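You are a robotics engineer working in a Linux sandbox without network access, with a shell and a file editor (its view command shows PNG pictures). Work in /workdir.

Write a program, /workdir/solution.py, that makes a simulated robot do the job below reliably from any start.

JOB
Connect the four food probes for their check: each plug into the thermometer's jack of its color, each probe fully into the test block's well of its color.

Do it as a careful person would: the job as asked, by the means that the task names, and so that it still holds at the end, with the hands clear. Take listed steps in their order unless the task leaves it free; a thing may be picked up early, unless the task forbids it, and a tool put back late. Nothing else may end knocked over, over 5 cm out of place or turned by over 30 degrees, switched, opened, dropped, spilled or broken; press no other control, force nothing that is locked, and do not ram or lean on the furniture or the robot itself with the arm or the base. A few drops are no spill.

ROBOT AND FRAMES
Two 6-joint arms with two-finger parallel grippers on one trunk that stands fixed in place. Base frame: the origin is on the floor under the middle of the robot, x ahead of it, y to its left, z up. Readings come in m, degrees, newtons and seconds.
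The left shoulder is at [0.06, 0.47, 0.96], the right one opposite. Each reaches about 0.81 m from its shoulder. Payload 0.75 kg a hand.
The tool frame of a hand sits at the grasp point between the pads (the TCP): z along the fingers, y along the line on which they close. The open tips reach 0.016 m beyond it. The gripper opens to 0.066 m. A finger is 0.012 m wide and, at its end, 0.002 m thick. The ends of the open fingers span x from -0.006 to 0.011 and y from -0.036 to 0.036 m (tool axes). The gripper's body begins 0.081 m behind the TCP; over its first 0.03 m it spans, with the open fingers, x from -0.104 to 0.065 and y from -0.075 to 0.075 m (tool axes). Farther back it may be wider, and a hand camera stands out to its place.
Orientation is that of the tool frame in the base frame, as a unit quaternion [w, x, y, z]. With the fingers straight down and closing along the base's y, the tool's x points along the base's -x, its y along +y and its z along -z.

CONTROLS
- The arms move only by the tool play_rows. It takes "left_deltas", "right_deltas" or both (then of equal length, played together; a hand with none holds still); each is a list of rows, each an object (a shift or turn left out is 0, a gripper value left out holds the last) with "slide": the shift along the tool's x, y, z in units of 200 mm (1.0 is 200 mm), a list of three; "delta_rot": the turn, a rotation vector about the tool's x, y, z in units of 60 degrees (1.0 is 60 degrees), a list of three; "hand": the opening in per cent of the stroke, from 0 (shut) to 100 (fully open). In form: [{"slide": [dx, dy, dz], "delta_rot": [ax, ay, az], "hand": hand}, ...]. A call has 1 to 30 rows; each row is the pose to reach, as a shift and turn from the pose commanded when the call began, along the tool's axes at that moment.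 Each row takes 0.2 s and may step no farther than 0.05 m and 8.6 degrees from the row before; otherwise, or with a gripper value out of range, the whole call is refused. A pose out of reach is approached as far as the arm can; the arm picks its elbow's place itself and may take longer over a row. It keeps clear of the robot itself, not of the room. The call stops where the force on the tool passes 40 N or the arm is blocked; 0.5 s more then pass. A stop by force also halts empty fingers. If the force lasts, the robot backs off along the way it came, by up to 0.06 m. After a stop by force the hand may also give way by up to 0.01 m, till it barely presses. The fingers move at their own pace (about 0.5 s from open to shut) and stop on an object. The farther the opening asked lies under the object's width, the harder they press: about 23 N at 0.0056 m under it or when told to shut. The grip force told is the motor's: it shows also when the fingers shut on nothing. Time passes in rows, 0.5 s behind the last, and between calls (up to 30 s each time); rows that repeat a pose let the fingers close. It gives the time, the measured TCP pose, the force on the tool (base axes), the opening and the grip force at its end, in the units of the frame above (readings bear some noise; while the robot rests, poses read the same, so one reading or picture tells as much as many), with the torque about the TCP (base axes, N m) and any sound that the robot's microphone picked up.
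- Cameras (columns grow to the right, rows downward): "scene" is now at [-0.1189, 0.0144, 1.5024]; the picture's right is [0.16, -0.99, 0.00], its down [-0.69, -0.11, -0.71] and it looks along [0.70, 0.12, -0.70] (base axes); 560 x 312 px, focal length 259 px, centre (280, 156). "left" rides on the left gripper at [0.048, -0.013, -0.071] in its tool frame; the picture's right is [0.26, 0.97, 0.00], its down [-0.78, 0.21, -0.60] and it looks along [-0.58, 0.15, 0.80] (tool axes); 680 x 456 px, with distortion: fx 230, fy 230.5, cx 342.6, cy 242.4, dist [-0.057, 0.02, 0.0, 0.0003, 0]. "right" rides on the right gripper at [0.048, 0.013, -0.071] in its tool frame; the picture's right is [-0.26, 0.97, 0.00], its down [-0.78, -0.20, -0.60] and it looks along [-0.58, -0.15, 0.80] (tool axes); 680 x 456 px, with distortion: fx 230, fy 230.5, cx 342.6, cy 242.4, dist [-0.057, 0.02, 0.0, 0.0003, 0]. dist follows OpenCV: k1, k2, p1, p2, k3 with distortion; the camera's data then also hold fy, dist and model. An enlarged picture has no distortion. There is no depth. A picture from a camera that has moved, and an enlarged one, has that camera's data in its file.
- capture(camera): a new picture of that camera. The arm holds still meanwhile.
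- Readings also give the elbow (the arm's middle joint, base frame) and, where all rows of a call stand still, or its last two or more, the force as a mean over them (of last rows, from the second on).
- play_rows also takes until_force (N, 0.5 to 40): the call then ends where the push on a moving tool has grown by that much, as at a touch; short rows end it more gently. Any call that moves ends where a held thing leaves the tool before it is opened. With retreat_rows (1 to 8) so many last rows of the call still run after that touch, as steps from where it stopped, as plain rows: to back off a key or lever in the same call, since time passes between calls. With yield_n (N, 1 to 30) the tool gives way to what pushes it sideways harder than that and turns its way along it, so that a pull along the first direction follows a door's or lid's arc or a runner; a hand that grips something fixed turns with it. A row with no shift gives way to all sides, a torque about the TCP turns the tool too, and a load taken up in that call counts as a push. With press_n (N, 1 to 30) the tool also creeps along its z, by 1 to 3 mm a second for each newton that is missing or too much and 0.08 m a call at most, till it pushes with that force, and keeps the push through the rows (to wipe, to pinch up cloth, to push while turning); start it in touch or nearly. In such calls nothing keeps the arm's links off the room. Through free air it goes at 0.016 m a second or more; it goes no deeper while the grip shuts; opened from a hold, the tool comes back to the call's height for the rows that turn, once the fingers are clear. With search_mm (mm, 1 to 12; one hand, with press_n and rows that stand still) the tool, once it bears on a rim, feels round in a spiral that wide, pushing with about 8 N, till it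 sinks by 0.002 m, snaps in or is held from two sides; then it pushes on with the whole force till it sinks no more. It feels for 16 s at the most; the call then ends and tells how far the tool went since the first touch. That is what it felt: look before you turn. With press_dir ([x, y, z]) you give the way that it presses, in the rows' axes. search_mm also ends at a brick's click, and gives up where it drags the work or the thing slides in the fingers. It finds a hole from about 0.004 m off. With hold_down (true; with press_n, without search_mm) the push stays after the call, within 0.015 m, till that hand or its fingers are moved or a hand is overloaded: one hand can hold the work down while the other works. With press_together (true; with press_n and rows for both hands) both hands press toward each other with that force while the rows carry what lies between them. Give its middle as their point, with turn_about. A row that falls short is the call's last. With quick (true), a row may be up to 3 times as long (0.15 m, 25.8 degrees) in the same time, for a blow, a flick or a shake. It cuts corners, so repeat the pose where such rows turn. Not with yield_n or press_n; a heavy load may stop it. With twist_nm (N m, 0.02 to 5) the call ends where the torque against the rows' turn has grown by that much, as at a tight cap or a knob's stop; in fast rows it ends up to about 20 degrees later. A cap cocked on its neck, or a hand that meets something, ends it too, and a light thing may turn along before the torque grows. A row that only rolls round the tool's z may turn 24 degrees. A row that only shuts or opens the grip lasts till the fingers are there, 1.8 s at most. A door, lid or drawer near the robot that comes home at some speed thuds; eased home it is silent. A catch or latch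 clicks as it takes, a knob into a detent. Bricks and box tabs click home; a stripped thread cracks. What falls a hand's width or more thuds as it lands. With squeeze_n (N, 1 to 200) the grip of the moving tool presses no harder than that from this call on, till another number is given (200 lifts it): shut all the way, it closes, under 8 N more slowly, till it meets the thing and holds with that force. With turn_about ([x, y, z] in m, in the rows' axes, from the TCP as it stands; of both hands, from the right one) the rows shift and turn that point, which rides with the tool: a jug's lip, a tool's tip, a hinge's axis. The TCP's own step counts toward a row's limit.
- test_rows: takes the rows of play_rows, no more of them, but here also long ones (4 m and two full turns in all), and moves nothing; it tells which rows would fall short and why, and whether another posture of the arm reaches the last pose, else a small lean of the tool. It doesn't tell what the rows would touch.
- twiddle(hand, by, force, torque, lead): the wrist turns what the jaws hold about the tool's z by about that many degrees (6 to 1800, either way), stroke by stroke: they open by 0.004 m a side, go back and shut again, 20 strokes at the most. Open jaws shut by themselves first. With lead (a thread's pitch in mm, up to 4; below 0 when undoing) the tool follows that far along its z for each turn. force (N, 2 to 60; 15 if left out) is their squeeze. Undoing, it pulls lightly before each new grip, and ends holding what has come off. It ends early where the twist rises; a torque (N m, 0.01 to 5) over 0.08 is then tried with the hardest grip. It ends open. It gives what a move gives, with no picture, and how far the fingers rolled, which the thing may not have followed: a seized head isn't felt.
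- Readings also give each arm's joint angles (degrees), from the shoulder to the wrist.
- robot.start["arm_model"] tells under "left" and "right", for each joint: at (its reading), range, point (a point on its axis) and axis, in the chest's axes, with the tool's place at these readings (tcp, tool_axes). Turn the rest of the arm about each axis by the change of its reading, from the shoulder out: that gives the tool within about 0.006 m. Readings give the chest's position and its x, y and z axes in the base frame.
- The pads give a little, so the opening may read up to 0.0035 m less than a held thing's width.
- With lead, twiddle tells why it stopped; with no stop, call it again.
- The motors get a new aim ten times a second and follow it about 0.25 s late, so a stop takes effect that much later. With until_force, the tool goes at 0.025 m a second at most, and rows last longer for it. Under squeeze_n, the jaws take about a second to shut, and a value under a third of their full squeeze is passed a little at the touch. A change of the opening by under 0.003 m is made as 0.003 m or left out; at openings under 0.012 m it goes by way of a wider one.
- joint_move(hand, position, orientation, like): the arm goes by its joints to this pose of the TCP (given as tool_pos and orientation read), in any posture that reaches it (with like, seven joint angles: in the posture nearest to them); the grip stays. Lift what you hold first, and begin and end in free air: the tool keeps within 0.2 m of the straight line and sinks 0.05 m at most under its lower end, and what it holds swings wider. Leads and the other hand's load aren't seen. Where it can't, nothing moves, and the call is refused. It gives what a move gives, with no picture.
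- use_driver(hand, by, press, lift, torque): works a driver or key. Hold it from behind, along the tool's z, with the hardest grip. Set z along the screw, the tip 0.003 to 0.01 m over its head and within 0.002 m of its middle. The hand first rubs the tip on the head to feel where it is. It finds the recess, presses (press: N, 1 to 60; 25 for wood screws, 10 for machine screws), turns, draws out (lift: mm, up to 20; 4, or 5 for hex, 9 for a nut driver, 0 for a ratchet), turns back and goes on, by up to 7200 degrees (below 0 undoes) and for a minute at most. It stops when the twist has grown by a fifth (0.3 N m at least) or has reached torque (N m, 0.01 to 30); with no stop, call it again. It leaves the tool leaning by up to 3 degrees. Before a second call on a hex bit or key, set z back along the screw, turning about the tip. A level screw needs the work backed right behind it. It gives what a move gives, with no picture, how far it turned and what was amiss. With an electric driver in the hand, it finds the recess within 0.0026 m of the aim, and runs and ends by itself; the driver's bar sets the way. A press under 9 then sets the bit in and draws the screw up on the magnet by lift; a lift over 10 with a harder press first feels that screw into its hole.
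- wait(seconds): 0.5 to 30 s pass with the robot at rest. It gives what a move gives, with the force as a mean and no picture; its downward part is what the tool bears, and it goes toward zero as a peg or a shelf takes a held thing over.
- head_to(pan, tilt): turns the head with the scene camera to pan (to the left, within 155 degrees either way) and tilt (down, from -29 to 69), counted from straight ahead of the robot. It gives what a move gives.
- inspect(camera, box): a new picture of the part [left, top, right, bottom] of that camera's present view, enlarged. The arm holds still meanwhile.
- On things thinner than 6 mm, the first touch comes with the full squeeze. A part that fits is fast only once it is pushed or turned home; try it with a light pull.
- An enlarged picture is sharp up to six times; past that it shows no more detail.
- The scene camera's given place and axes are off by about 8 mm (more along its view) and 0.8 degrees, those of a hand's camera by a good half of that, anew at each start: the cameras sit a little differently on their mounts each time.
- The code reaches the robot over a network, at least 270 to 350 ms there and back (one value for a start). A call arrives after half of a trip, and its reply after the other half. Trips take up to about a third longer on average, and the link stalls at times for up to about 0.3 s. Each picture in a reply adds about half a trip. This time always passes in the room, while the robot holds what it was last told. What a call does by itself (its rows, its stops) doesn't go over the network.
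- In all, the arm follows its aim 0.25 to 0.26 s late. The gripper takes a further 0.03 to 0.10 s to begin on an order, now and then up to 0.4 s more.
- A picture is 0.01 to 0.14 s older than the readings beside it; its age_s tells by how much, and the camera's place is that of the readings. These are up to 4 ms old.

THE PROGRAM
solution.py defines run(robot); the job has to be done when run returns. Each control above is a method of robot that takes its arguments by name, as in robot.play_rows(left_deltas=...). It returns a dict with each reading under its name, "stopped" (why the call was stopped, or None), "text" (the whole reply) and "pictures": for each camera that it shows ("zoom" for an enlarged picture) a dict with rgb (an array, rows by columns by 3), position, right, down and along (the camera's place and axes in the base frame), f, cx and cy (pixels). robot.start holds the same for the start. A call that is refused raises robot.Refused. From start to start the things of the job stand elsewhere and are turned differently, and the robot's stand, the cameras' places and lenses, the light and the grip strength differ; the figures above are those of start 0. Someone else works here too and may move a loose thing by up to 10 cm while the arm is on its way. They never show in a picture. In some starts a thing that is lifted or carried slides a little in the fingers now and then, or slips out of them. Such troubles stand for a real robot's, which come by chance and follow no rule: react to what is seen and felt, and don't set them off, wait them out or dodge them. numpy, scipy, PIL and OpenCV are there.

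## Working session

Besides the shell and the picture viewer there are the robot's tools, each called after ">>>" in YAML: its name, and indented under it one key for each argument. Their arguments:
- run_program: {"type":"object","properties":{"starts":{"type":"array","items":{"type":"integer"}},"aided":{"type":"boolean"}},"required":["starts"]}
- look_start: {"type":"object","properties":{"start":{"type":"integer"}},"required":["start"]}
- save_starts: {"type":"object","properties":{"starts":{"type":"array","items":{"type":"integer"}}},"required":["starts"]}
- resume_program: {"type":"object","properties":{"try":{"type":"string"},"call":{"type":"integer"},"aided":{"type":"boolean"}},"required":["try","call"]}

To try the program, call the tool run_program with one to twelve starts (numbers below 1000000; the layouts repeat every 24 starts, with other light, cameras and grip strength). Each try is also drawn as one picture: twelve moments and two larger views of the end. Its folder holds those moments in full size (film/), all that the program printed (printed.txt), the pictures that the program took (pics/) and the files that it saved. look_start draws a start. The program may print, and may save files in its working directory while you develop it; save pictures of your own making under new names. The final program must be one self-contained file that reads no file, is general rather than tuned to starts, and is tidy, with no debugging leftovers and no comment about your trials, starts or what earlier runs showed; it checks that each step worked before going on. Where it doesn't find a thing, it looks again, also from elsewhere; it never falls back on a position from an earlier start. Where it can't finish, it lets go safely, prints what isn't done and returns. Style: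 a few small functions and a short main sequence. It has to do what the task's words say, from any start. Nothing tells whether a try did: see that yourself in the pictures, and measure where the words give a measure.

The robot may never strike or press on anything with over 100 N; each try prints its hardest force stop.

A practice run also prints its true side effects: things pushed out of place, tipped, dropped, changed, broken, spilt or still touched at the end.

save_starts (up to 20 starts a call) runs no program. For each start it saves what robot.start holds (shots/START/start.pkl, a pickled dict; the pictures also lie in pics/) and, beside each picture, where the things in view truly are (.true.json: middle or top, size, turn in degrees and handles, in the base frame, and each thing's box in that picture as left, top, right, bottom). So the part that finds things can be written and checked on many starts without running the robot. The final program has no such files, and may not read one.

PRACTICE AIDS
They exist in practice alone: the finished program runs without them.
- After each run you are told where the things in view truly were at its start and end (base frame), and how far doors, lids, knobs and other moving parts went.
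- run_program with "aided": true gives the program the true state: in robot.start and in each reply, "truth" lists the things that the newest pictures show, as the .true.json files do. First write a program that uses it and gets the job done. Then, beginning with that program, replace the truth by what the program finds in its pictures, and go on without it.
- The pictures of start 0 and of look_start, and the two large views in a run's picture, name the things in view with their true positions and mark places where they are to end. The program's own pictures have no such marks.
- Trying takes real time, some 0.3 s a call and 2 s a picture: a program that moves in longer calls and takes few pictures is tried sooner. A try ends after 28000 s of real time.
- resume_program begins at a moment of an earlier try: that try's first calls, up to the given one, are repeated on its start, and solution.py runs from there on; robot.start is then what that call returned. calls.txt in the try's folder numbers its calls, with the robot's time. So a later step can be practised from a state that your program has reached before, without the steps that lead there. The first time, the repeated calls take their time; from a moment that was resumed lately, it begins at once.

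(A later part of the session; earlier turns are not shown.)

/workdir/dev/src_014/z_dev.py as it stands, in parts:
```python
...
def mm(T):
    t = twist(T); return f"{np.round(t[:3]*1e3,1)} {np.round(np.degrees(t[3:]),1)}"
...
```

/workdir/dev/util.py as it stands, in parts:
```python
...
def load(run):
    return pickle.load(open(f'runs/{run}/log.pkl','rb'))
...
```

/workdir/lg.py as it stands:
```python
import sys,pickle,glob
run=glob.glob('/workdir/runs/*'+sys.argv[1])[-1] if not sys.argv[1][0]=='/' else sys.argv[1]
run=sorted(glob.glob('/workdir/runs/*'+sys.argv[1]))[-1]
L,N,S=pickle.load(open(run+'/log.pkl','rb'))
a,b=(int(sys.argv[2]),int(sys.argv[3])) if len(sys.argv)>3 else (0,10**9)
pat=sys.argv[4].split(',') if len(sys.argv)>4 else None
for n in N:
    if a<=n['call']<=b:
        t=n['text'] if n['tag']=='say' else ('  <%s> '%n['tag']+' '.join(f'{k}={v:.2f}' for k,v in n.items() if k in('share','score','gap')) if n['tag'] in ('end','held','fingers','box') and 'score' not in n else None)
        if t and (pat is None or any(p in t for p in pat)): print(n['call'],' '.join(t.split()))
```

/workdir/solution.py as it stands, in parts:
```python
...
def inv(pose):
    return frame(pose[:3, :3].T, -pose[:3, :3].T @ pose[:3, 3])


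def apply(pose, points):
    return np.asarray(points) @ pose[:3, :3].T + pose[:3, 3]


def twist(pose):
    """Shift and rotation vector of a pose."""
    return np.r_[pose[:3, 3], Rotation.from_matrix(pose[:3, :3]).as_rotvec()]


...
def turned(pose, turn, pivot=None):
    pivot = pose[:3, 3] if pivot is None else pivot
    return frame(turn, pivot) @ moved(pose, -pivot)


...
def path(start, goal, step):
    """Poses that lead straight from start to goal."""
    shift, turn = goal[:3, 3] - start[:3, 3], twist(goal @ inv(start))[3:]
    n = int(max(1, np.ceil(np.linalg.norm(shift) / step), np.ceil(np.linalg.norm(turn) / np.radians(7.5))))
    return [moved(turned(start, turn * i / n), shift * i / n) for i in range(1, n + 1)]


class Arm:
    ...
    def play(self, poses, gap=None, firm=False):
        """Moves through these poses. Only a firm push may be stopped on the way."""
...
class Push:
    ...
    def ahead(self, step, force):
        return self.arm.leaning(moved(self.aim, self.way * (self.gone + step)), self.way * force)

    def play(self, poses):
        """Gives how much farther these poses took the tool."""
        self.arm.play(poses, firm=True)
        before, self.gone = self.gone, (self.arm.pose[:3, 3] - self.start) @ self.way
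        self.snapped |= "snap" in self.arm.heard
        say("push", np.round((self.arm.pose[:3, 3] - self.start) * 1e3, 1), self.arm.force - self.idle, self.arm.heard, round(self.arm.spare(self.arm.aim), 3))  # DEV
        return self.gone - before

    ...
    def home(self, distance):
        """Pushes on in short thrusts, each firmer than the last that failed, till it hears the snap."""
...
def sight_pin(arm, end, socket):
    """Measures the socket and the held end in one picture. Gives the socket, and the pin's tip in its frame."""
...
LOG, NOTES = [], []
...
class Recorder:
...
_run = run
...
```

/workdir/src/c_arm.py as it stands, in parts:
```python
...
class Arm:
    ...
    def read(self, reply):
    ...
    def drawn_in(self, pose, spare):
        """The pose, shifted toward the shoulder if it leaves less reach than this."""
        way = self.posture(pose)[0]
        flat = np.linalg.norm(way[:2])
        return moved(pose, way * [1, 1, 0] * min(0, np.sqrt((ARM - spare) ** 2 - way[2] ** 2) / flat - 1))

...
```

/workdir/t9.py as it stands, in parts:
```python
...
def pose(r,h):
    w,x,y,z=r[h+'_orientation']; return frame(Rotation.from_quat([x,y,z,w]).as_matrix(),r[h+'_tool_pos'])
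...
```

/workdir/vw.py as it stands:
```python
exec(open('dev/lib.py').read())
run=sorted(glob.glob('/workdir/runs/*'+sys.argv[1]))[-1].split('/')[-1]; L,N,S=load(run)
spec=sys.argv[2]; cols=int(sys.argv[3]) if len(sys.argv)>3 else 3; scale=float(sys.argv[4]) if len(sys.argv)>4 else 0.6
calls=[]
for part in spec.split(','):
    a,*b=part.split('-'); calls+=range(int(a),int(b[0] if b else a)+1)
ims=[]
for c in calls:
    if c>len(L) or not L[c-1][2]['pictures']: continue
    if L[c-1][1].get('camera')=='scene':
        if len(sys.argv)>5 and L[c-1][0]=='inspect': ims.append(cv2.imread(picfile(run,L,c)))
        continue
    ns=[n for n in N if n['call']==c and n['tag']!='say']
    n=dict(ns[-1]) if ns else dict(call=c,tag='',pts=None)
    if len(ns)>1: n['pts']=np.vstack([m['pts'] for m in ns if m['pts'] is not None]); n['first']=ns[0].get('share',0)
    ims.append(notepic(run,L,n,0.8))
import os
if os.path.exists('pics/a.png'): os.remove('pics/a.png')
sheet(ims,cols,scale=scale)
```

>>> run_program:
  starts: [64,53,61,52,67,51]

```text
start 64: the program ran to its end; ended at 702 s after 463 calls; force stops 0; side effects: none; picture: runs/017_start64/film.png
truly, at the start (base frame, m): yellow lead middle [0.396, -0.043, 0.913]; yellow plug middle [0.425, 0.203, 0.916], turned -96.0 degrees; yellow probe middle [0.363, -0.316, 0.917], turned -154.0 degrees; blue lead middle [0.4, -0.159, 0.913]; blue plug middle [0.401, 0.089, 0.917], turned -79.0 degrees; blue probe middle [0.38, -0.435, 0.917], turned 168.0 degrees; red lead middle [0.435, -0.155, 0.913]; red plug middle [0.439, 0.095, 0.916], turned -118.0 degrees; red probe middle [0.43, -0.431, 0.917], turned -41.0 degrees; green lead middle [0.478, -0.133, 0.913]; green plug middle [0.489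, 0.117, 0.916], turned -65.0 degrees; green probe middle [0.467, -0.409, 0.917], turned -105.0 degrees; test block middle [0.556, -0.321, 0.938], turned -93.0 degrees; bench thermometer middle [0.556, -0.008, 0.938], turned -90.0 degrees
truly, at the end (base frame, m): yellow lead middle [0.429, -0.181, 0.931]; yellow plug middle [0.524, 0.007, 0.94], turned -88.0 degrees; yellow probe middle [0.528, -0.378, 0.94], turned -127.0 degrees; blue lead middle [0.405, -0.208, 0.924]; blue plug middle [0.524, -0.064, 0.94], turned -76.0 degrees; blue probe middle [0.528, -0.342, 0.94], turned -140.0 degrees; red lead middle [0.42, -0.128, 0.92]; red plug middle [0.524, 0.043, 0.94], turned -89.0 degrees; red probe middle [0.528, -0.306, 0.94], turned -103.0 degrees; green lead middle [0.404, -0.181, 0.925]; green plug middle [0.519, -0.029, 0.94], turned -90.0 degrees; green probe middle [0.528, -0.27, 0.94], turned -90.0 degrees; test block middle [0.574, -0.324, 0.938], turned -90.0 degrees
truly, parts that move: steel roll-top box lid turns from 0 (shut) to 78 (open) degrees: -0 at the start, -0 to -0 on the way, -0 at the end
green plug: the left hand can't reach the socket with this hold
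green plug: it did not snap home
green plug: it is not where it was
green plug: it is not where it was
green plug: it is not where it was
green plug: it is not where it was
Not connected: green plug

start 53: the program ran to its end; ended at 543 s after 369 calls; force stops 0; side effects: none; picture: runs/017_start53/film.png
truly, at the start (base frame, m): yellow lead middle [0.349, -0.097, 0.913]; yellow plug middle [0.347, 0.153, 0.916], turned -67.0 degrees; yellow probe middle [0.352, -0.373, 0.917], turned -150.0 degrees; blue lead middle [0.377, -0.029, 0.913]; blue plug middle [0.349, 0.22, 0.916], turned -76.0 degrees; blue probe middle [0.41, -0.303, 0.917], turned -150.0 degrees; red lead middle [0.417, -0.15, 0.913]; red plug middle [0.464, 0.085, 0.916], turned -91.0 degrees; red probe middle [0.421, -0.425, 0.917], turned -27.0 degrees; green lead middle [0.457, -0.061, 0.913]; green plug middle [0.437, 0.188, 0.916], turned -59.0 degrees; green probe middle [0.461, -0.335, 0.917], turned -56.0 degrees; test block middle [0.56, -0.299, 0.938], turned -98.0 degrees; bench thermometer middle [0.554, 0.018, 0.938], turned -90.0 degrees
truly, at the end (base frame, m): yellow lead middle [0.435, -0.16, 0.933]; yellow plug middle [0.524, 0.034, 0.94], turned -89.0 degrees; yellow probe middle [0.528, -0.358, 0.94], turned 99.0 degrees; blue lead middle [0.399, -0.172, 0.923]; blue plug middle [0.523, -0.038, 0.94], turned -89.0 degrees; blue probe middle [0.528, -0.322, 0.94], turned -103.0 degrees; red lead middle [0.422, -0.108, 0.923]; red plug middle [0.524, 0.07, 0.94], turned -89.0 degrees; red probe middle [0.528, -0.286, 0.94], turned -114.0 degrees; green lead middle [0.401, -0.104, 0.922]; green plug middle [0.524, -0.002, 0.94], turned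 -89.0 degrees; green probe middle [0.528, -0.25, 0.94], turned -90.0 degrees; test block middle [0.574, -0.304, 0.938], turned -90.0 degrees
truly, parts that move: steel roll-top box lid turns from 0 (shut) to 78 (open) degrees: -0 at the start, -0 to -0 on the way, -0 at the end
All plugs and probes are seated.

start 61: the program ran to its end; ended at 553 s after 399 calls; force stops 0; side effects: none; picture: runs/017_start61/film.png
truly, at the start (base frame, m): yellow lead middle [0.305, -0.117, 0.913]; yellow plug middle [0.299, 0.133, 0.916], turned -69.0 degrees; yellow probe middle [0.311, -0.394, 0.917], turned -148.0 degrees; blue lead middle [0.345, -0.125, 0.913]; blue plug middle [0.339, 0.125, 0.916], turned -80.0 degrees; blue probe middle [0.352, -0.401, 0.917], turned -152.0 degrees; red lead middle [0.395, -0.202, 0.913]; red plug middle [0.395, 0.048, 0.916], turned -115.0 degrees; red probe middle [0.394, -0.478, 0.917], turned -41.0 degrees; green lead middle [0.438, -0.122, 0.913]; green plug middle [0.44, 0.128, 0.916], turned -63.0 degrees; green probe middle [0.437, -0.399, 0.917], turned -103.0 degrees; test block middle [0.511, -0.34, 0.938], turned -95.0 degrees; bench thermometer middle [0.511, -0.04, 0.938], turned -92.0 degrees; measuring jug middle [0.675, -0.16, 0.982], turned 20.0 degrees; pomegranate middle [0.65, -0.295, 0.954], turned -90.0 degrees
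truly, at the end (base frame, m): yellow lead middle [0.374, -0.205, 0.931]; yellow plug middle [0.474, -0.024, 0.94], turned 87.0 degrees; yellow probe middle [0.477, -0.398, 0.94], turned -171.0 degrees; blue lead middle [0.346, -0.226, 0.923]; blue plug middle [0.473, -0.096, 0.94], turned -10.0 degrees; blue probe middle [0.478, -0.362, 0.94], turned -178.0 degrees; red lead middle [0.355, -0.167, 0.917]; red plug middle [0.43, 0.051, 0.917], turned -124.0 degrees; red probe middle [0.478, -0.326, 0.94], turned -147.0 degrees; green lead middle [0.351, -0.19, 0.926]; green plug middle [0.474, -0.06, 0.94], turned -90.0 degrees; green probe middle [0.478, -0.29, 0.94], turned -90.0 degrees; test block middle [0.524, -0.344, 0.938], turned -90.0 degrees
truly, parts that move: steel roll-top box lid turns from 0 (shut) to 78 (open) degrees: -0 at the start, -0 to -0 on the way, -0 at the end
red plug: the box is not where it was
red plug: it is not in sight
red plug: it is not in sight
red plug: it is not in sight
red plug: it is not where it was
red plug: it is not in sight
Not connected: red plug

start 52: the program ran to its end; ended at 667 s after 466 calls; force stops 5, the hardest at 44 N; side effects: none; picture: runs/017_start52/film.png
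truly, at the start (base frame, m): yellow lead middle [0.262, -0.128, 0.913]; yellow plug middle [0.274, 0.121, 0.916], turned -73.0 degrees; yellow probe middle [0.249, -0.405, 0.917], turned -152.0 degrees; blue lead middle [0.319, -0.019, 0.913]; blue plug middle [0.337, 0.231, 0.916], turned -86.0 degrees; blue probe middle [0.3, -0.295, 0.917], turned -160.0 degrees; red lead middle [0.369, -0.035, 0.914]; red plug middle [0.401, 0.211, 0.916], turned -99.0 degrees; red probe middle [0.345, -0.306, 0.917], turned -167.0 degrees; green lead middle [0.378, -0.144, 0.913]; green plug middle [0.357, 0.105, 0.916], turned -40.0 degrees; green probe middle [0.403, -0.42, 0.917], turned -103.0 degrees; test block middle [0.471, -0.34, 0.938], turned -90.0 degrees; bench thermometer middle [0.442, -0.044, 0.938], turned -84.0 degrees; pomegranate middle [0.6, -0.295, 0.954], turned -90.0 degrees; measuring jug middle [0.625, -0.16, 0.982], turned 20.0 degrees
truly, at the end (base frame, m): yellow lead middle [0.245, -0.155, 0.916]; yellow plug middle [0.403, -0.041, 0.94], turned 83.0 degrees; yellow probe middle [0.252, -0.394, 0.917], turned 13.0 degrees; blue lead middle [0.293, -0.267, 0.926]; blue plug middle [0.419, -0.111, 0.94], turned -76.0 degrees; blue probe middle [0.41, -0.39, 0.94], turned 115.0 degrees; red lead middle [0.318, -0.208, 0.923]; red plug middle [0.395, -0.006, 0.94], turned -74.0 degrees; red probe middle [0.397, -0.356, 0.94], turned 114.0 degrees; green lead middle [0.343, -0.256, 0.941]; green plug middle [0.411, -0.076, 0.94], turned -70.0 degrees; green probe middle [0.385, -0.322, 0.94], turned -70.0 degrees; test block middle [0.447, -0.357, 0.938], turned -70.0 degrees
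truly, parts that move: steel roll-top box lid turns from 0 (shut) to 78 (open) degrees: -0 at the start, -0 to -0 on the way, -0 at the end
blue probe: it did not snap home
blue probe: it did not snap home
yellow probe: the box is not where it was
yellow probe: the box is not where it was
yellow probe: the box is not where it was
yellow probe: the box is not where it was
yellow probe: the box is not where it was
yellow probe: the box is not where it was
Not connected: yellow probe

start 67: the program ran to its end; ended at 842 s after 580 calls; force stops 0; side effects: none; picture: runs/017_start67/film.png
truly, at the start (base frame, m): yellow lead middle [0.255, -0.131, 0.913]; yellow plug middle [0.255, 0.119, 0.916], turned -71.0 degrees; yellow probe middle [0.256, -0.408, 0.917], turned -150.0 degrees; blue lead middle [0.321, -0.029, 0.913]; blue plug middle [0.352, 0.218, 0.916], turned -83.0 degrees; blue probe middle [0.294, -0.302, 0.917], turned -150.0 degrees; red lead middle [0.314, -0.2, 0.914]; red plug middle [0.303, 0.049, 0.916], turned -87.0 degrees; red probe middle [0.312, -0.475, 0.917], turned -68.0 degrees; green lead middle [0.354, -0.119, 0.913]; green plug middle [0.331, 0.129, 0.917], turned -84.0 degrees; green probe middle [0.377, -0.395, 0.917], turned -59.0 degrees; test block middle [0.452, -0.268, 0.938], turned -92.0 degrees; bench thermometer middle [0.454, -0.062, 0.938], turned -85.0 degrees; pomegranate middle [0.6, -0.295, 0.954], turned -90.0 degrees; measuring jug middle [0.625, -0.16, 0.982], turned 20.0 degrees
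truly, at the end (base frame, m): yellow lead middle [0.3, -0.174, 0.926]; yellow plug middle [0.424, -0.031, 0.94], turned 71.0 degrees; yellow probe middle [0.428, -0.323, 0.94], turned -5.0 degrees; blue lead middle [0.295, -0.159, 0.923]; blue plug middle [0.422, -0.103, 0.94], turned -90.0 degrees; blue probe middle [0.427, -0.287, 0.94], turned -106.0 degrees; red lead middle [0.297, -0.124, 0.923]; red plug middle [0.424, 0.005, 0.94], turned -25.0 degrees; red probe middle [0.428, -0.251, 0.94], turned -174.0 degrees; green lead middle [0.282, -0.142, 0.925]; green plug middle [0.42, -0.067, 0.94], turned 27.0 degrees; green probe middle [0.428, -0.215, 0.94], turned 142.0 degrees; test block middle [0.474, -0.269, 0.938], turned -90.0 degrees; utensil crock middle [0.65, -0.5, 0.99], turned -90.0 degrees
truly, parts that move: steel roll-top box lid turns from 0 (shut) to 78 (open) degrees: -0 at the start, -0 to -0 on the way, -0 at the end
blue plug: it did not snap home
blue plug: the fingers did not get it alone
green plug: it did not snap home
green plug: it is not where it was
blue plug: the fingers did not get it alone
blue plug: the fingers did not get it alone
green plug: it is not where it was
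green plug: it is not where it was
blue plug: the fingers did not get it alone
blue plug: the fingers did not get it alone
green plug: it is not where it was
green plug: it is not where it was
Not connected: green plug, blue plug

start 51: the program ran to its end; ended at 361 s after 243 calls; force stops 0; side effects: probe meter was pushed out of place; probe red tip is still touched; picture: runs/017_start51/film.png
truly, at the start (base frame, m): yellow lead middle [0.264, 0.003, 0.913]; yellow plug middle [0.262, 0.253, 0.916], turned -70.0 degrees; yellow probe middle [0.266, -0.274, 0.917], turned -149.0 degrees; blue lead middle [0.334, 0.099, 0.913]; blue plug middle [0.331, 0.342, 0.916], turned -100.0 degrees; blue probe middle [0.319, -0.171, 0.917], turned -147.0 degrees; red lead middle [0.348, -0.063, 0.914]; red plug middle [0.321, 0.183, 0.916], turned -116.0 degrees; red probe middle [0.335, -0.337, 0.917], turned -11.0 degrees; green lead middle [0.395, 0.028, 0.913]; green plug middle [0.413, 0.277, 0.916], turned -64.0 degrees; green probe middle [0.374, -0.248, 0.917], turned -107.0 degrees; bench thermometer middle [0.458, 0.117, 0.938], turned -92.0 degrees; test block middle [0.467, -0.2, 0.938], turned -93.0 degrees; pomegranate middle [0.6, -0.145, 0.954], turned -90.0 degrees; measuring jug middle [0.625, -0.01, 0.982], turned 20.0 degrees
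truly, at the end (base frame, m): yellow lead middle [0.244, -0.186, 0.925]; yellow plug middle [0.369, -0.113, 0.94], turned 39.0 degrees; yellow probe middle [0.279, -0.262, 0.917], turned -116.0 degrees; blue lead middle [0.316, -0.137, 0.918]; blue plug middle [0.436, -0.084, 0.94], turned -142.0 degrees; blue probe middle [0.333, -0.255, 0.917], turned 33.0 degrees; red lead middle [0.276, -0.344, 1.036]; red plug middle [0.336, -0.127, 0.941], turned -106.0 degrees; red probe middle [0.26, -0.533, 1.118], turned 85.0 degrees; green lead middle [0.384, -0.156, 0.923]; green plug middle [0.402, -0.099, 0.94], turned -31.0 degrees; green probe middle [0.388, -0.28, 0.919], turned -114.0 degrees; test block middle [0.474, -0.201, 0.938], turned -90.0 degrees
truly, parts that move: steel roll-top box lid turns from 0 (shut) to 78 (open) degrees: -0 at the start, -0 to -0 on the way, -0 at the end
green probe: it does not sit well in the fingers
the thermometer and the test block are not both in sight
Not connected: green probe, red probe, blue probe, yellow probe
```

```bash
cd /workdir && python3 lg.py 017_start67 0 999 plan,TROUBLE,rest | cut -c1-130 | head -24; python3 lg.py 017_start67 35 75 | cut -c1-130
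```

```text
6 rest plug -inf
40 rest plug 0.0007
40 plan blue plug left 27 75 [0. 0. 0.] [-30. 0. 0.] at [-83.3 273.1 -23.5] [ 0. 0. 83.9]
85 TROUBLE blue plug it did not snap home
90 rest plug -0.0006
90 plan blue plug right 12 0 [0. 0. 0.] [0. 0. 0.] at [-17. -54. 0.] [0. 0. 0.]
99 TROUBLE blue plug the fingers did not get it alone
104 rest plug -0.0006
104 plan green plug right 24 12 [0. 0. 0.] [0. 0. 0.] at [-110.5 166.2 -23.5] [ 0. 0. 81.9]
143 TROUBLE green plug it did not snap home
148 rest plug -0.0021
148 plan green plug right 12 0 [0. 0. 0.] [0. 0. 0.] at [-17. -18. 0.] [0. 0. 0.]
155 TROUBLE green plug it is not where it was
160 rest plug -0.0021
160 plan yellow plug right 12 0 [0. 0. 0.] [0. 0. 0.] at [-173.1 170.9 -23.5] [ 0. 0. 88.7]
196 rest plug 0.0007
196 plan red plug left 12 0 [0. 0. 0.] [0. 0. 0.] at [-134.3 96.2 -23.5] [ 0. 0. 86.9]
282 rest plug 0.0007
282 plan blue plug right 12 0 [0. 0. 0.] [0. 0. 0.] at [-17. -54. 0.] [0. 0. 0.]
291 TROUBLE blue plug the fingers did not get it alone
296 rest plug 0.0007
296 plan blue plug right 12 0 [0. 0. 0.] [0. 0. 0.] at [-17. -54. 0.] [0. 0. 0.]
307 TROUBLE blue plug the fingers did not get it alone
312 rest plug 0.0007
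40 rest plug 0.0007
40 plan blue plug left 27 75 [0. 0. 0.] [-30. 0. 0.] at [-83.3 273.1 -23.5] [ 0. 0. 83.9]
42 <fingers> share=0.81
43 <box> share=0.94
43 box [-8.9 4.6 -1.5] [-1.4 2.1 -2.2] offset [ 5. -10. -0.] skew [0. 0. 0.] [-1.4 -2. -2.2] 0.63
46 <end> share=0.92
46 end [ 3.4 11.9 -3. ] [2.4 0.3 2.5]
48 <end> share=0.93
48 end [ 0.3 -1.9 0.6] [2.6 0.6 0.4]
49 settle [-0.8 -0.8 -1.4] [0.2 0.4 0.1] [-0.6 -0.8 1.5]
50 settle [-0.5 -0.9 -0.1] [0.1 0.3 0.2] [-0.5 0.2 5.5]
51 gap 0.0118
53 <held> share=0.74 gap=11.80
53 hold [ 2.4 0.9 -0.9] [ 0.1 -2.6 0.2]
56 <held> share=0.82 gap=11.80
56 hold [ 1. 0.3 -0.8] [ 0.1 -1.5 0. ]
57 <box> share=0.92
57 box [ 0. 7.1 -1.1] [-0.1 -3.8 2.3] offset [ 4. -14. 5.] skew [0. 0. 0.] [-1.3 2.5 -2.1] 0.4
59 pin [-17.4 2.5 13.4] [-24.9 -0.1 -0.4] slip [-0.5 -0.1 0.4] [0.1 0.6 0.1] 0.8 0.61
59 miss [0. 0. 3.6]
61 pin [-7.1 1.6 2.4] [-24.9 -0.2 -0.1] slip [ 0.1 0. -0. ] [ 0.1 0.3 -0.2] 0.91 0.69
61 miss [ 0. 0.6 -1.6]
63 pin [-6.7 1.1 4.2] [-24.9 -1.1 -0.2] slip [ 0.1 -0. -0.1] [ 0.1 -0.2 0. ] 0.82 0.64
63 miss [0. 0.2 0.5]
65 push [ 2.2 -0.4 -0.3] [-0.5 0.9 -1.1] 0.03
66 push [ 3.1 -0.1 0.3] [-2. 2.6 -0.4] 0.029
67 push [ 3.2 -0.2 0.3] [-4.8 3.4 1.4] 0.029
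68 push [ 3.4 -0.5 0.5] [-4.3 -2.4 6. ] 0.029
69 push [ 3.6 -0.5 0.5] [-7. 1.5 3.4] 0.029
70 push [ 3.6 -1.2 -0.2] [-6. -6.2 7.4] 0.029
71 push [9.9 1.8 0.1] [-9.2 -2.2 0.2] 0.029
72 pin [ 8. 0. -0.4] [-24.9 -2.1 -0.5] slip [-1.6 -0.4 1.5] [0. 0.2 0. ] 0.84 0.53
73 push [10. 0.6 0.2] [-10.5 12.6 4.6] 0.025
73 thrust 14
74 push [11. 0.6 0. ] [-14. 9.3 3. ] 0.025
74 thrust 19
75 STOP stopped in row 5 (left hand): the arm was blocked; the commanded pose is now the measured one 0.0118 [-1.4 3.4 4.1]
75 push [11.3 0.6 0. ] [ 2.1 -3.4 4.8] 0.026
75 thrust 24
```

```bash
cd /workdir && sed -i 's/print(n\[.call.\],. ..join(t.split()))/print(n["call"]," ".join(t.split()).replace("; the commanded pose is now the measured one","").replace("stopped in ",""))/' lg.py; python3 lg.py 017_start67 76 99 | cut -c1-130;  python3 lg.py 017_start67 122 155 pin,push,STOP,thrust,end | cut -c1-130
```

```text
76 STOP row 6 (left hand): the arm was blocked 0.0118 [-0.3 -1.1 5.3]
76 push [11.8 0.5 0.3] [ 3.2 -7.9 6. ] 0.026
76 thrust 29
77 STOP row 5 (left hand): the arm was blocked 0.0118 [-2.4 2.7 2. ]
77 push [12. 1. 0.1] [ 1.1 -4.1 2.7] 0.029
77 thrust 34
78 STOP row 5 (left hand): the arm was blocked 0.0118 [-0.2 0.8 1.6]
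78 push [12.3 1.8 0.2] [ 3.3 -6. 2.3] 0.03
78 thrust 39
79 STOP row 6 (left hand): the arm was blocked 0.0118 [-1.5 2.6 2.8]
79 push [12.6 4.1 0.1] [ 2. -4.2 3.5] 0.033
79 thrust 44
80 STOP row 5 (left hand): the arm was blocked 0.0118 [-1.2 1.5 3.5]
80 push [13.1 6.8 0.5] [ 2.3 -5.3 4.2] 0.035
80 thrust 49
81 STOP row 6 (left hand): the arm was blocked 0.0118 [-1.5 0.9 2.3]
81 push [13.6 12.2 0.9] [ 2. -5.9 3. ] 0.04
81 thrust 54
82 STOP row 5 (left hand): the arm was blocked 0.0118 [ 0.4 -1.5 3.1]
82 push [14.4 15.3 1. ] [ 3.9 -8.3 3.8] 0.042
83 ease [12.4 16.3 1.6] [ 1.1 -2.1 -5.4]
85 TROUBLE blue plug it did not snap home
90 rest plug -0.0006
90 plan blue plug right 12 0 [0. 0. 0.] [0. 0. 0.] at [-17. -54. 0.] [0. 0. 0.]
93 <end> share=0.72
93 end [-2.1 -4. 13.7] [-7.3 -2.8 -1.5]
95 <end> share=0.53
95 end [-1.8 0. -1.5] [-6.7 0.4 -0. ]
96 settle [ 0.7 -0.6 -1.1] [0.1 0. 0.2] [3.3 5.6 0.2]
97 gap 0.0
99 TROUBLE blue plug the fingers did not get it alone
123 push [1.6 0.4 0.3] [ 0.4 -1.3 0.6] 0.107
124 push [1.8 1.3 0.6] [-2.5 -3.5 1.3] 0.107
125 push [1.9 1.3 0.7] [-3.4 -2.2 1. ] 0.107
126 push [2.1 1.2 0.8] [-5.9 -1.1 1.2] 0.106
127 push [ 6.9 -0.4 1.7] [-2.4 1.9 -1.1] 0.106
128 push [ 8.4 -0.1 1.5] [-2.6 -0.8 0.9] 0.105
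129 pin [ 7.4 0.2 -0.4] [ 0.5 -2.8 1.4] slip [-0.3 0. 0.2] [-0.1 0.2 -0.1] 0.98 0.5
130 push [10. 0.4 1.6] [-4.2 -6.8 2.7] 0.103
131 push [10.6 0. 1.8] [-7. -4.3 3.3] 0.102
131 thrust 14
132 push [11.6 0.4 0.6] [-8. -0.8 3.6] 0.102
132 thrust 19
133 push [11.7 0.5 0.7] [-13.1 -6. 4.6] 0.102
133 thrust 24
134 STOP row 5 (right hand): the arm was blocked 0.0118 [-1.8 -1.2 2.9]
134 push [11.8 0.8 0.7] [1.6 2.3 2.4] 0.102
134 thrust 29
135 STOP row 5 (right hand): the arm was blocked 0.0118 [-0.1 0. 1.2]
135 push [12. 0. 0.9] [3.3 3.5 0.7] 0.102
135 thrust 34
136 STOP row 5 (right hand): the arm was blocked 0.0118 [-0.8 0.5 -0.6]
136 push [12.2 -0.4 1.2] [ 2.6 4. -1.1] 0.103
136 thrust 39
137 STOP row 5 (right hand): the arm was blocked 0.0118 [2.2 1. 1.5]
137 push [12.6 -0.4 1.9] [5.6 4.5 1. ] 0.103
137 thrust 44
138 STOP row 5 (right hand): the arm was blocked 0.0118 [0.8 3.5 2.4]
138 push [13.1 -0.9 3.2] [4.2 7. 1.9] 0.103
138 thrust 49
139 STOP row 5 (right hand): the arm was blocked 0.0118 [ 1.3 1.8 -1.1]
139 push [13. -0.9 3. ] [ 4.7 5.3 -1.6] 0.105
139 thrust 54
140 STOP row 5 (right hand): the arm was blocked 0.0118 [ 0.5 0.8 -0.3]
140 push [13.6 -3. 3.2] [ 3.9 4.3 -0.8] 0.106
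151 <end> share=0.62
151 end [-3.3 -0.9 11.5] [ 0.5 -0.7 -1.7]
153 <end> share=0.38
153 end [-0.2 2.1 1.9] [-5.6 -2.5 0.8]
```

```bash
cd /workdir && cat > sm.py <<'EOF'
import sys,pickle,glob,re
for name in sys.argv[1].split(','):
  for run in sorted(glob.glob('/workdir/runs/'+name+'*')):
    L,N,S=pickle.load(open(run+'/log.pkl','rb')); print(run.split('/')[-1],len(L)); cur=None; out=[]
    for n in N:
        if n['tag']!='say': continue
        t=' '.join(n['text'].split()); w=t.split()
        if w[0]=='plan':
            nums=re.findall(r'-?\d+\.?\d*',t)
            cur=dict(h=f"{n['call']} {w[1][0]}{w[2][:2]} {w[3][0]}{w[4]}/{nums[5]}",pins=0,th=[],st=0,ang='',res='',n=0); out.append(cur)
        elif cur is None: continue
        elif w[0]=='pin': cur['pins']+=1; cur['ang']=' '.join(re.findall(r'-?\d+\.?\d*',t)[4:6])
        elif w[0]=='thrust': cur['th'].append(int(w[1]))
        elif w[0]=='STOP': cur['st']+=1
        elif w[0]=='push' and 'snap' in t: cur['res']='ok'
        elif w[0]=='TROUBLE': cur['res']+=' !'+' '.join(w[3:])
    if len(sys.argv)>2: out=[c for c in out if '!' in c['res']]
    print(' | '.join(f"{c['h']} p{c['pins']} ({c['ang']}) F{max(c['th'],default=0)}x{len(c['th'])} {c['res']}" for c in out if len(sys.argv)>2 or c['pins']))
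EOF
python3 sm.py 017
```

```text
017_start51 243
35 bpl l12/0. p4 (0.5 0.1) F19x2 ok | 71 gpl l12/0. p4 (0.1 -0.3) F14x1 ok | 108 ypl l12/0. p3 (-0.3 0.1) F19x2 ok | 144 rpl l12/0. p3 (0. -0.6) F14x1 ok
017_start52 466
41 bpl l36/-20. p6 (0.7 -0.2) F14x2 ok | 89 gpl r24/0. p5 (-0.1 -0.2) F24x3 ok | 137 ypl r15/0. p5 (-0.1 0.2) F14x2 ok | 175 rpl l12/0. p3 (0.9 0.) F24x3 ok | 231 gpr r12/0. p3 (0.7 0.2) F19x5 ok | 275 rpr r12/0. p4 (0.2 -0.4) F24x7 ok | 319 bpr r12/0. p4 (0.3 0.7) F54x10  !it did not snap home
017_start53 369
39 bpl l33/-20. p3 (0.2 0.1) F34x5 ok | 80 gpl l24/-10. p3 (0.1 -0.1) F19x2 ok | 116 ypl l15/-15. p3 (0.2 0.3) F14x2 ok | 150 rpl l6/-20. p3 (0.4 0.2) F24x3 ok | 213 gpr r12/0. p3 (-0.6 0.5) F14x5 ok | 252 rpr r12/0. p3 (0.4 -0.) F14x3 ok | 289 bpr r12/0. p3 (0.3 0.1) F19x5 ok | 328 ypr r12/0. p3 (0.7 -0.2) F24x7 ok
017_start61 399
39 bpl r27/0. p3 (-0.5 0.2) F14x1 ok | 74 gpl l24/-20. p7 (0.5 0.2) F14x1 ok | 118 ypl r21/0. p3 (0.3 -0.4) F0x0 ok | 227 gpr r12/0. p3 (0.3 -0.1) F29x7 ok | 266 rpr r12/0. p3 (0.1 -0.1) F29x6 ok | 309 bpr r12/0. p4 (0.2 0.) F19x5 ok | 356 ypr r12/0. p4 (0.7 -0.4) F19x7 ok
017_start64 463
41 bpl r36/0. p3 (0.9 0.3) F14x1 ok | 101 gpl r33/0. p6 (-1.2 0.2) F54x9  !it did not snap home | 164 ypl l24/-15. p4 (-0.5 0.2) F19x2 ok | 200 rpl l6/-25. p4 (0.2 -0.3) F14x1 ok | 307 gpr r12/0. p3 (0.5 0.3) F24x6 ok | 346 rpr r12/0. p3 (0.5 0.1) F14x5 ok | 383 bpr r12/0. p4 (-0.2 0.1) F19x5 ok | 423 ypr r12/0. p3 (-0.2 0.6) F19x7 ok
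017_start67 580
40 bpl l27/-30. p4 (-2.1 -0.5) F54x9  !it did not snap home | 104 gpl r24/0. p3 (-2.8 1.4) F54x9  !it did not snap home | 160 ypl r12/0. p3 (-0.4 0.2) F14x1 ok | 196 rpl l12/0. p15 (-0.5 -0.4) F14x1 ok | 418 gpr r12/0. p4 (-0.2 -0.) F19x5 ok | 459 rpr r12/0. p4 (0.5 -0.1) F19x4 ok | 501 bpr r12/0. p3 (-0.9 -0.6) F19x5 ok | 541 ypr r12/0. p3 (0.4 -0.1) F19x4 ok
```

```bash
cd /workdir && python3 lg.py 017_start67 105 122 pin,hold,miss | cut -c1-130; python3 lg.py 017_start64 110 140 pin,hold,push | cut -c1-130 | head -22; python3 vw.py 017_start67 72,129,93,95,151,153 3 0.62
```

```text
113 hold [ 0.3 -0.6 -1. ] [-0.2 1.3 0.2]
116 hold [-0.3 0.1 0.2] [-0.2 0.7 0.2]
119 pin [-17.8 -3.3 0.7] [-0.9 -2.7 -0.1] slip [ 0.5 -0.1 -0.3] [-0.1 -0.3 0.1] 0.87 0.76
119 miss [ 0. -4.6 -6.8]
121 pin [-6. -0.2 3.7] [ 0.2 -2.3 1.5] slip [-1. 0.2 0.6] [-0.1 0. 0. ] 0.95 0.54
121 miss [ 0. -0.4 1.1]
112 hold [-0.5 -5.2 -2.4] [ 0.1 -4.8 -0.1]
115 hold [-8.8 2.7 8.1] [ 0.2 -0.8 0.2]
118 pin [-22. -0.4 25.2] [10.9 -1.6 0.2] slip [-3. 0.9 2.7] [ 0.2 -0.7 0.1] 0.94 0.54
120 pin [-7.6 1.9 7.1] [10.5 -1. 0.1] slip [-1.3 0.5 1.6] [-0.1 -0.7 -0. ] 0.98 0.54
122 pin [-7. 0.2 4.9] [10. -0.7 0.2] slip [ 0.2 -0. -0.1] [-0.1 -0.5 0.1] 0.93 0.58
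124 push [ 2.1 1. -0.3] [-0.6 -0.6 -0.1] 0.03
125 push [ 2.3 1.6 -0.4] [-3.1 -2. -1. ] 0.028
126 push [ 2.4 1.8 -0.3] [-2.1 5.1 1.8] 0.028
127 push [ 2.5 2. -0.3] [-1.6 5.4 2.2] 0.028
128 push [ 2.7 2.8 -0.4] [-2. 7. 3.6] 0.028
129 push [ 2.8 2.9 -0.4] [-5. 6.5 5.8] 0.028
130 push [ 2.8 2.8 -0.4] [-11.6 -0.9 1. ] 0.027
131 pin [0.2 3.7 0.8] [ 9.8 -1.3 1.1] slip [-1.3 0.7 1.6] [-0.1 -1.4 0.4] 0.99 0.72
135 pin [-6.5 0.3 3.5] [ 9.7 -0.9 0.1] slip [ 1. -0.4 -1.4] [ 0. -1.3 -0.1] 0.92 0.62
137 push [ 1.4 0.3 -0.6] [0. 1.1 0.6] 0.024
138 push [ 1.9 0.7 -1.1] [-2.1 -1.2 0. ] 0.023
139 push [ 3.4 0.6 -1.6] [ 1. 3.7 -0.2] 0.022
140 push [ 3.9 0.6 -1.5] [-3. -2.2 -0.2] 0.022
```

View /workdir/pics/a.png

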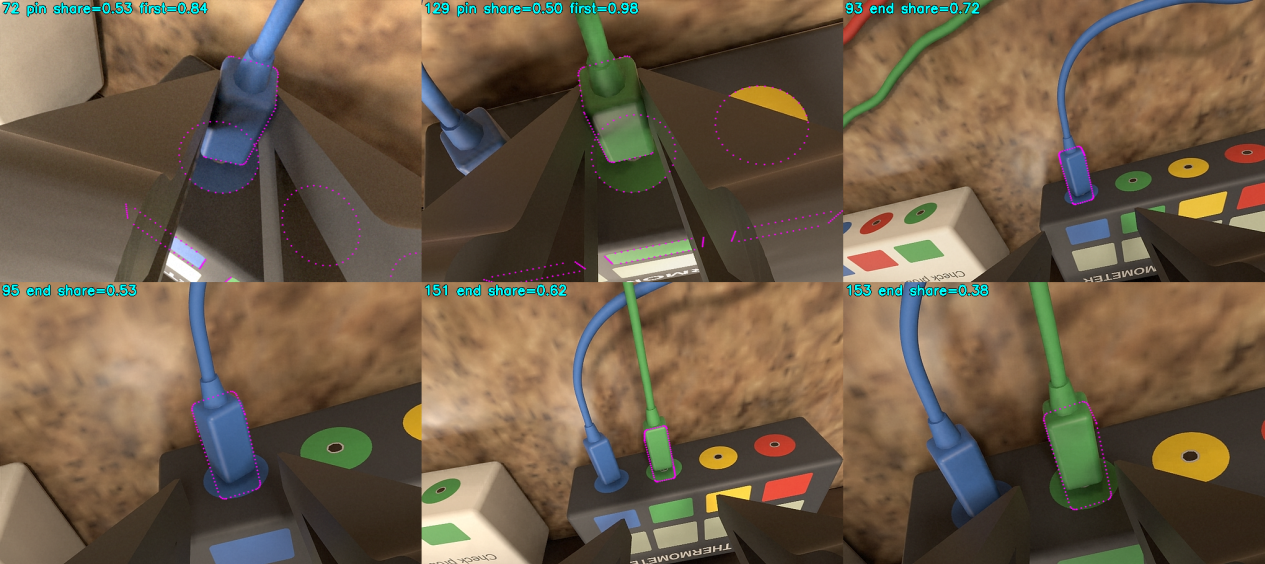

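```bash
cd /workdir && cat > dev/replay.py <<'EOF'


import glob, sys
class Done(BaseException): pass
class Replay:
    """Serves the first n logged replies, then hands the program's state to an experiment."""
    def __init__(s, robot, run, n, experiment):
        s.robot, s.n, s.i, s.k, s.experiment, s.state = robot, n, 0, 0, experiment, 'replay'
        s.L, _, start = pickle.load(open(f'/workdir/runs/{run}/log.pkl', 'rb'))
        s.files = sorted(f for f in glob.glob(f'/workdir/runs/{run}/pics/*.png') if not f.split('/')[-1].startswith('000'))
        s.start = start
        for c, p in start['pictures'].items(): p['rgb'] = np.zeros((456, 680, 3), np.uint8) if c != 'scene' else np.zeros((312, 560, 3), np.uint8)
        s.Refused = getattr(robot, 'Refused', KeyError)
    def __getattr__(s, name):
        def call(**k):
            if s.state == 'dead': raise Done()
            if s.state == 'replay' and s.i == s.n:
                s.state = 'live'
                if s.experiment:
                    f, v = sys._getframe(), {}
                    while f:
                        for a, b in f.f_locals.items():
                            v.setdefault(a, b); v.setdefault(type(b).__name__, b)
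                        f = f.f_back
                    try: s.experiment(v)
                    finally: s.state = 'dead'
                    raise Done()
            if s.state == 'live': return getattr(s.robot, name)(**k)
            nm, _, r = s.L[s.i]; s.i += 1
            assert nm == name, (s.i, nm, name)
            r = {**r, 'pictures': {c: dict(p) for c, p in r['pictures'].items()}}
            for p in r['pictures'].values():
                p['rgb'] = cv2.imread(s.files[s.k])[:, :, ::-1]; s.k += 1
            return r
        return call
def show(n0):
    for n in NOTES[n0:]:
        if n['tag'] == 'say': print(' '.join(n['text'].split()).replace('; the commanded pose is now the measured one', ''))
def run(robot):
    try: _run(Replay(Recorder(robot), RUN, CALL, experiment))
    except Done: pass
    finally: pickle.dump((LOG, NOTES, {}), open('log.pkl', 'wb'))
EOF
cat > mkx.sh <<'EOF'
#!/bin/bash
# mkx.sh RUN CALL experiment.py : the run's own program, replayed, then the experiment
cd /workdir; (cat runs/$1/solution.py; echo; echo "RUN, CALL = '$1', $2"; cat $3 dev/replay.py) > solution.py
EOF
chmod +x mkx.sh; cat > dev/x1.py <<'EOF'
def experiment(v):
    arm,end,push,socket=v['arm'],v['end'],v['Push'],v['end'].socket
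    n0=len(NOTES)
    held=arm.pose@arm.hold
    turn=-twist(held@inv(socket))[3:]*[0,1,1]
    print('turn',np.degrees(turn))
    push.aim=turned(push.aim,turn*1.0,apply(held,X*0.018)-push.way*push.gone)
    push.play(path(arm.aim,push.ahead(0.002,4),0.008))
    sight_pin(arm,end,socket)
    push.home(push.gone+0.02)
    sight_pin(arm,end,socket)
    show(n0)
EOF
./mkx.sh 017_start67 129 dev/x1.py; sed -n 128,131p runs/017_start67/calls.txt | cut -c1-100
```

```text
128 190.8 s play_rows
129 191.2 s inspect
130 192.6 s play_rows
131 193.9 s play_rows
```

>>> resume_program:
  try: "017_start67"
  call: 129

```text
start 67: the program ran to its end; ended at 223 s after 12 calls; force stops 0; side effects: probe green plug is still touched; picture: runs/018_start67/film.png
truly, at the start (base frame, m): yellow lead middle [0.255, -0.131, 0.913]; yellow plug middle [0.255, 0.119, 0.916], turned -71.0 degrees; yellow probe middle [0.256, -0.408, 0.917], turned -150.0 degrees; blue lead middle [0.321, -0.029, 0.913]; blue plug middle [0.352, 0.218, 0.916], turned -83.0 degrees; blue probe middle [0.294, -0.302, 0.917], turned -150.0 degrees; red lead middle [0.314, -0.2, 0.914]; red plug middle [0.303, 0.049, 0.916], turned -87.0 degrees; red probe middle [0.312, -0.475, 0.917], turned -68.0 degrees; green lead middle [0.354, -0.119, 0.913]; green plug middle [0.331, 0.129, 0.917], turned -84.0 degrees; green probe middle [0.377, -0.395, 0.917], turned -59.0 degrees; test block middle [0.452, -0.268, 0.938], turned -92.0 degrees; bench thermometer middle [0.454, -0.062, 0.938], turned -85.0 degrees; pomegranate middle [0.6, -0.295, 0.954], turned -90.0 degrees; measuring jug middle [0.625, -0.16, 0.982], turned 20.0 degrees
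truly, at the end (base frame, m): yellow lead middle [0.255, -0.131, 0.913]; yellow plug middle [0.255, 0.119, 0.916], turned -64.0 degrees; yellow probe middle [0.256, -0.408, 0.917], turned -158.0 degrees; blue lead middle [0.319, -0.077, 0.921]; blue plug middle [0.422, -0.099, 0.94], turned -90.0 degrees; blue probe middle [0.276, -0.286, 0.917], turned 174.0 degrees; red lead middle [0.308, -0.199, 0.914]; red plug middle [0.301, 0.049, 0.916], turned -79.0 degrees; red probe middle [0.312, -0.475, 0.917], turned -24.0 degrees; green lead middle [0.305, -0.182, 0.921]; green plug middle [0.419, -0.064, 0.94], turned 112.0 degrees; green probe middle [0.388, -0.409, 0.917], turned -122.0 degrees; bench thermometer middle [0.474, -0.045, 0.938], turned -90.0 degrees; test block middle [0.452, -0.268, 0.938], turned -92.0 degrees; measuring jug middle [0.625, -0.16, 0.982], turned 20.0 degrees; pomegranate middle [0.6, -0.295, 0.954], turned -90.0 degrees
truly, parts that move: steel roll-top box lid turns from 0 (shut) to 78 (open) degrees: -0 at the start, -0 to -0 on the way, -0 at the end
blue plug: it did not snap home
blue plug: the fingers did not get it alone
turn [-0.     -2.6298  0.2196]
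push [9.3 1.3 0.5] [-5.8 1.2 8.5] 0.111
pin [ 7.7 -0.2 -0.2] [ 0.6 -2.6 -1.6] slip [ 0.6 -0.1 -0.3] [-0.1 -0.6 -0.2] 0.85 0.53
thrust 14
push [9.7 1.4 0.4] [-9.3 0.9 9.4] 0.109
thrust 19
push [9.6 1.2 0.4] [-8.1 0.2 6.5] 0.109
thrust 24
push [9.6 1.2 0.4] [-9.8 -3.1 5.1] 0.109
thrust 29
STOP stopped in row 4 (right hand): the arm was blocked 0.0118 [-1.3 -1.9 2.2]
push [9.4 1.4 0.4] [2.1 1.6 1.7] 0.11
thrust 34
STOP stopped in row 5 (right hand): the arm was blocked 0.0118 [ 0.2 -0.1 0.9]
push [10.3 -0.5 1.1] [3.6 3.4 0.4] 0.11
thrust 39
STOP stopped in row 5 (right hand): the arm was blocked 0.0118 [-0.1 0.7 0.3]
push [10.3 -0.6 1.1] [ 3.3 4.2 -0.2] 0.11
thrust 44
STOP stopped in row 5 (right hand): the arm was blocked 0.0118 [0.9 0.5 0.2]
push [10.3 -0.6 1.1] [ 4.3 4. -0.3] 0.111
thrust 49
STOP stopped in row 5 (right hand): the arm was blocked 0.0118 [0.8 1.8 5.2]
push [11.3 -1.1 3.6] [4.2 5.3 4.7] 0.111
thrust 54
STOP stopped in row 5 (right hand): the arm was blocked 0.0118 [0.8 1.6 0.9]
push [11.1 -1.2 3.4] [4.2 5.1 0.4] 0.113
pin [10.8 -0.4 2.9] [ 0.1 -5.8 1.7] slip [-0. -0.2 -0.2] [-0.1 0. -0. ] 0.96 0.42
```

```bash
cd /workdir && cat > dev/x2.py <<'EOF'
def experiment(v):
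    arm,end,push,socket=v['arm'],v['end'],v['Push'],v['end'].socket
    def play(poses,**k):
        aims=[arm.drawn_in(p,0.002) for p in poses]
        steps=[twist(arm.skew@inv(arm.aim)@a@inv(arm.skew)) for a in aims]
        rows=[{"slide":(s[:3]/0.2).tolist(),"delta_rot":(np.degrees(s[3:])/60).tolist()} for s in steps]
        t0=r0[0]
        r=arm.robot.play_rows(**{arm.name+'_deltas':rows},**k); arm.read(r); arm.aim=arm.pose if r['stopped'] else aims[-1]
        r0[0]=r['time_s']
        push.gone=(arm.pose[:3,3]-push.start)@push.way
        print(len(rows),'t %.1f'%(r['time_s']-t0),np.round((arm.pose[:3,3]-push.start)*1e3,1),arm.force-push.idle,arm.heard,(r['stopped'] or '')[:70])
        return 'snap' in arm.heard
    r0=[191.2]
    for F in (12,18,21):
        print('slow',F,mm(inv(arm.pose)@push.ahead(0.003,F))); play(path(arm.aim,push.ahead(0.003,F),0.02))
    play(path(arm.aim,push.ahead(0.003,10),0.04))
    for F in (30,36,42,48,54):
        peak=push.ahead(0.003,F); print('quick',F,mm(inv(arm.pose)@peak))
        n=1 if F<45 else 2
        mid=[push.ahead(0.003,F/2+4)] if n==2 else []
        if play(mid+[peak,peak,peak]+mid+[push.ahead(0.003,10)]*2,quick=True): break
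        play(path(arm.aim,push.ahead(0.003,10),0.04))
EOF
./mkx.sh 017_start67 129 dev/x2.py
```

```text
(no output)
```

>>> resume_program:
  try: "017_start67"
  call: 129

```text
start 67: the program ran to its end; ended at 210 s after 5 calls; force stops 0; side effects: probe green plug is still touched; picture: runs/019_start67/film.png
truly, at the start (base frame, m): yellow lead middle [0.255, -0.131, 0.913]; yellow plug middle [0.255, 0.119, 0.916], turned -71.0 degrees; yellow probe middle [0.256, -0.408, 0.917], turned -150.0 degrees; blue lead middle [0.321, -0.029, 0.913]; blue plug middle [0.352, 0.218, 0.916], turned -83.0 degrees; blue probe middle [0.294, -0.302, 0.917], turned -150.0 degrees; red lead middle [0.314, -0.2, 0.914]; red plug middle [0.303, 0.049, 0.916], turned -87.0 degrees; red probe middle [0.312, -0.475, 0.917], turned -68.0 degrees; green lead middle [0.354, -0.119, 0.913]; green plug middle [0.331, 0.129, 0.917], turned -84.0 degrees; green probe middle [0.377, -0.395, 0.917], turned -59.0 degrees; test block middle [0.452, -0.268, 0.938], turned -92.0 degrees; bench thermometer middle [0.454, -0.062, 0.938], turned -85.0 degrees; pomegranate middle [0.6, -0.295, 0.954], turned -90.0 degrees; measuring jug middle [0.625, -0.16, 0.982], turned 20.0 degrees
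truly, at the end (base frame, m): yellow lead middle [0.255, -0.131, 0.913]; yellow plug middle [0.255, 0.119, 0.916], turned -66.0 degrees; yellow probe middle [0.256, -0.408, 0.917], turned -161.0 degrees; blue lead middle [0.319, -0.077, 0.92]; blue plug middle [0.422, -0.099, 0.94], turned -90.0 degrees; blue probe middle [0.276, -0.286, 0.917], turned 174.0 degrees; red lead middle [0.308, -0.199, 0.914]; red plug middle [0.301, 0.049, 0.916], turned -79.0 degrees; red probe middle [0.312, -0.475, 0.917], turned -24.0 degrees; green lead middle [0.307, -0.181, 0.921]; green plug middle [0.423, -0.063, 0.939], turned 17.0 degrees; green probe middle [0.388, -0.409, 0.917], turned -118.0 degrees; bench thermometer middle [0.474, -0.045, 0.938], turned -90.0 degrees; test block middle [0.452, -0.268, 0.938], turned -92.0 degrees; measuring jug middle [0.625, -0.16, 0.982], turned 20.0 degrees; pomegranate middle [0.6, -0.295, 0.954], turned -90.0 degrees
blue plug: it did not snap home
blue plug: the fingers did not get it alone
slow 12 [-34.3 -24.7  -2.1] [ 1.3 -1.1  2.4]
2 t 13.8 [10.7 -0.4  1.4] [-11.5  -2.6   1.5]  
slow 18 [-48.4 -36.3   1.7] [ 2.1 -1.7  3.8]
2 t 1.2 [12.  -0.1  1.5] [-18.6  -3.3   3.6]  
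slow 21 [-55.1 -42.8   4.1] [ 2.3 -2.1  4.5]
1 t 1.2 [12.9 -0.5  1.2] [-20.2  -0.6   5.5]  
1 t 1.0 [12.9 -0.1  1.1] [-14.2  -4.1   5.8]  
quick 30 [-74.9 -61.4   9.5] [ 3.7 -3.   6.3]
5 t 1.4 [16.5 -0.2  1.7] [4.  4.5 1.8] snap stopped in row 4 (right hand): the arm was blocked; the commanded pose
```

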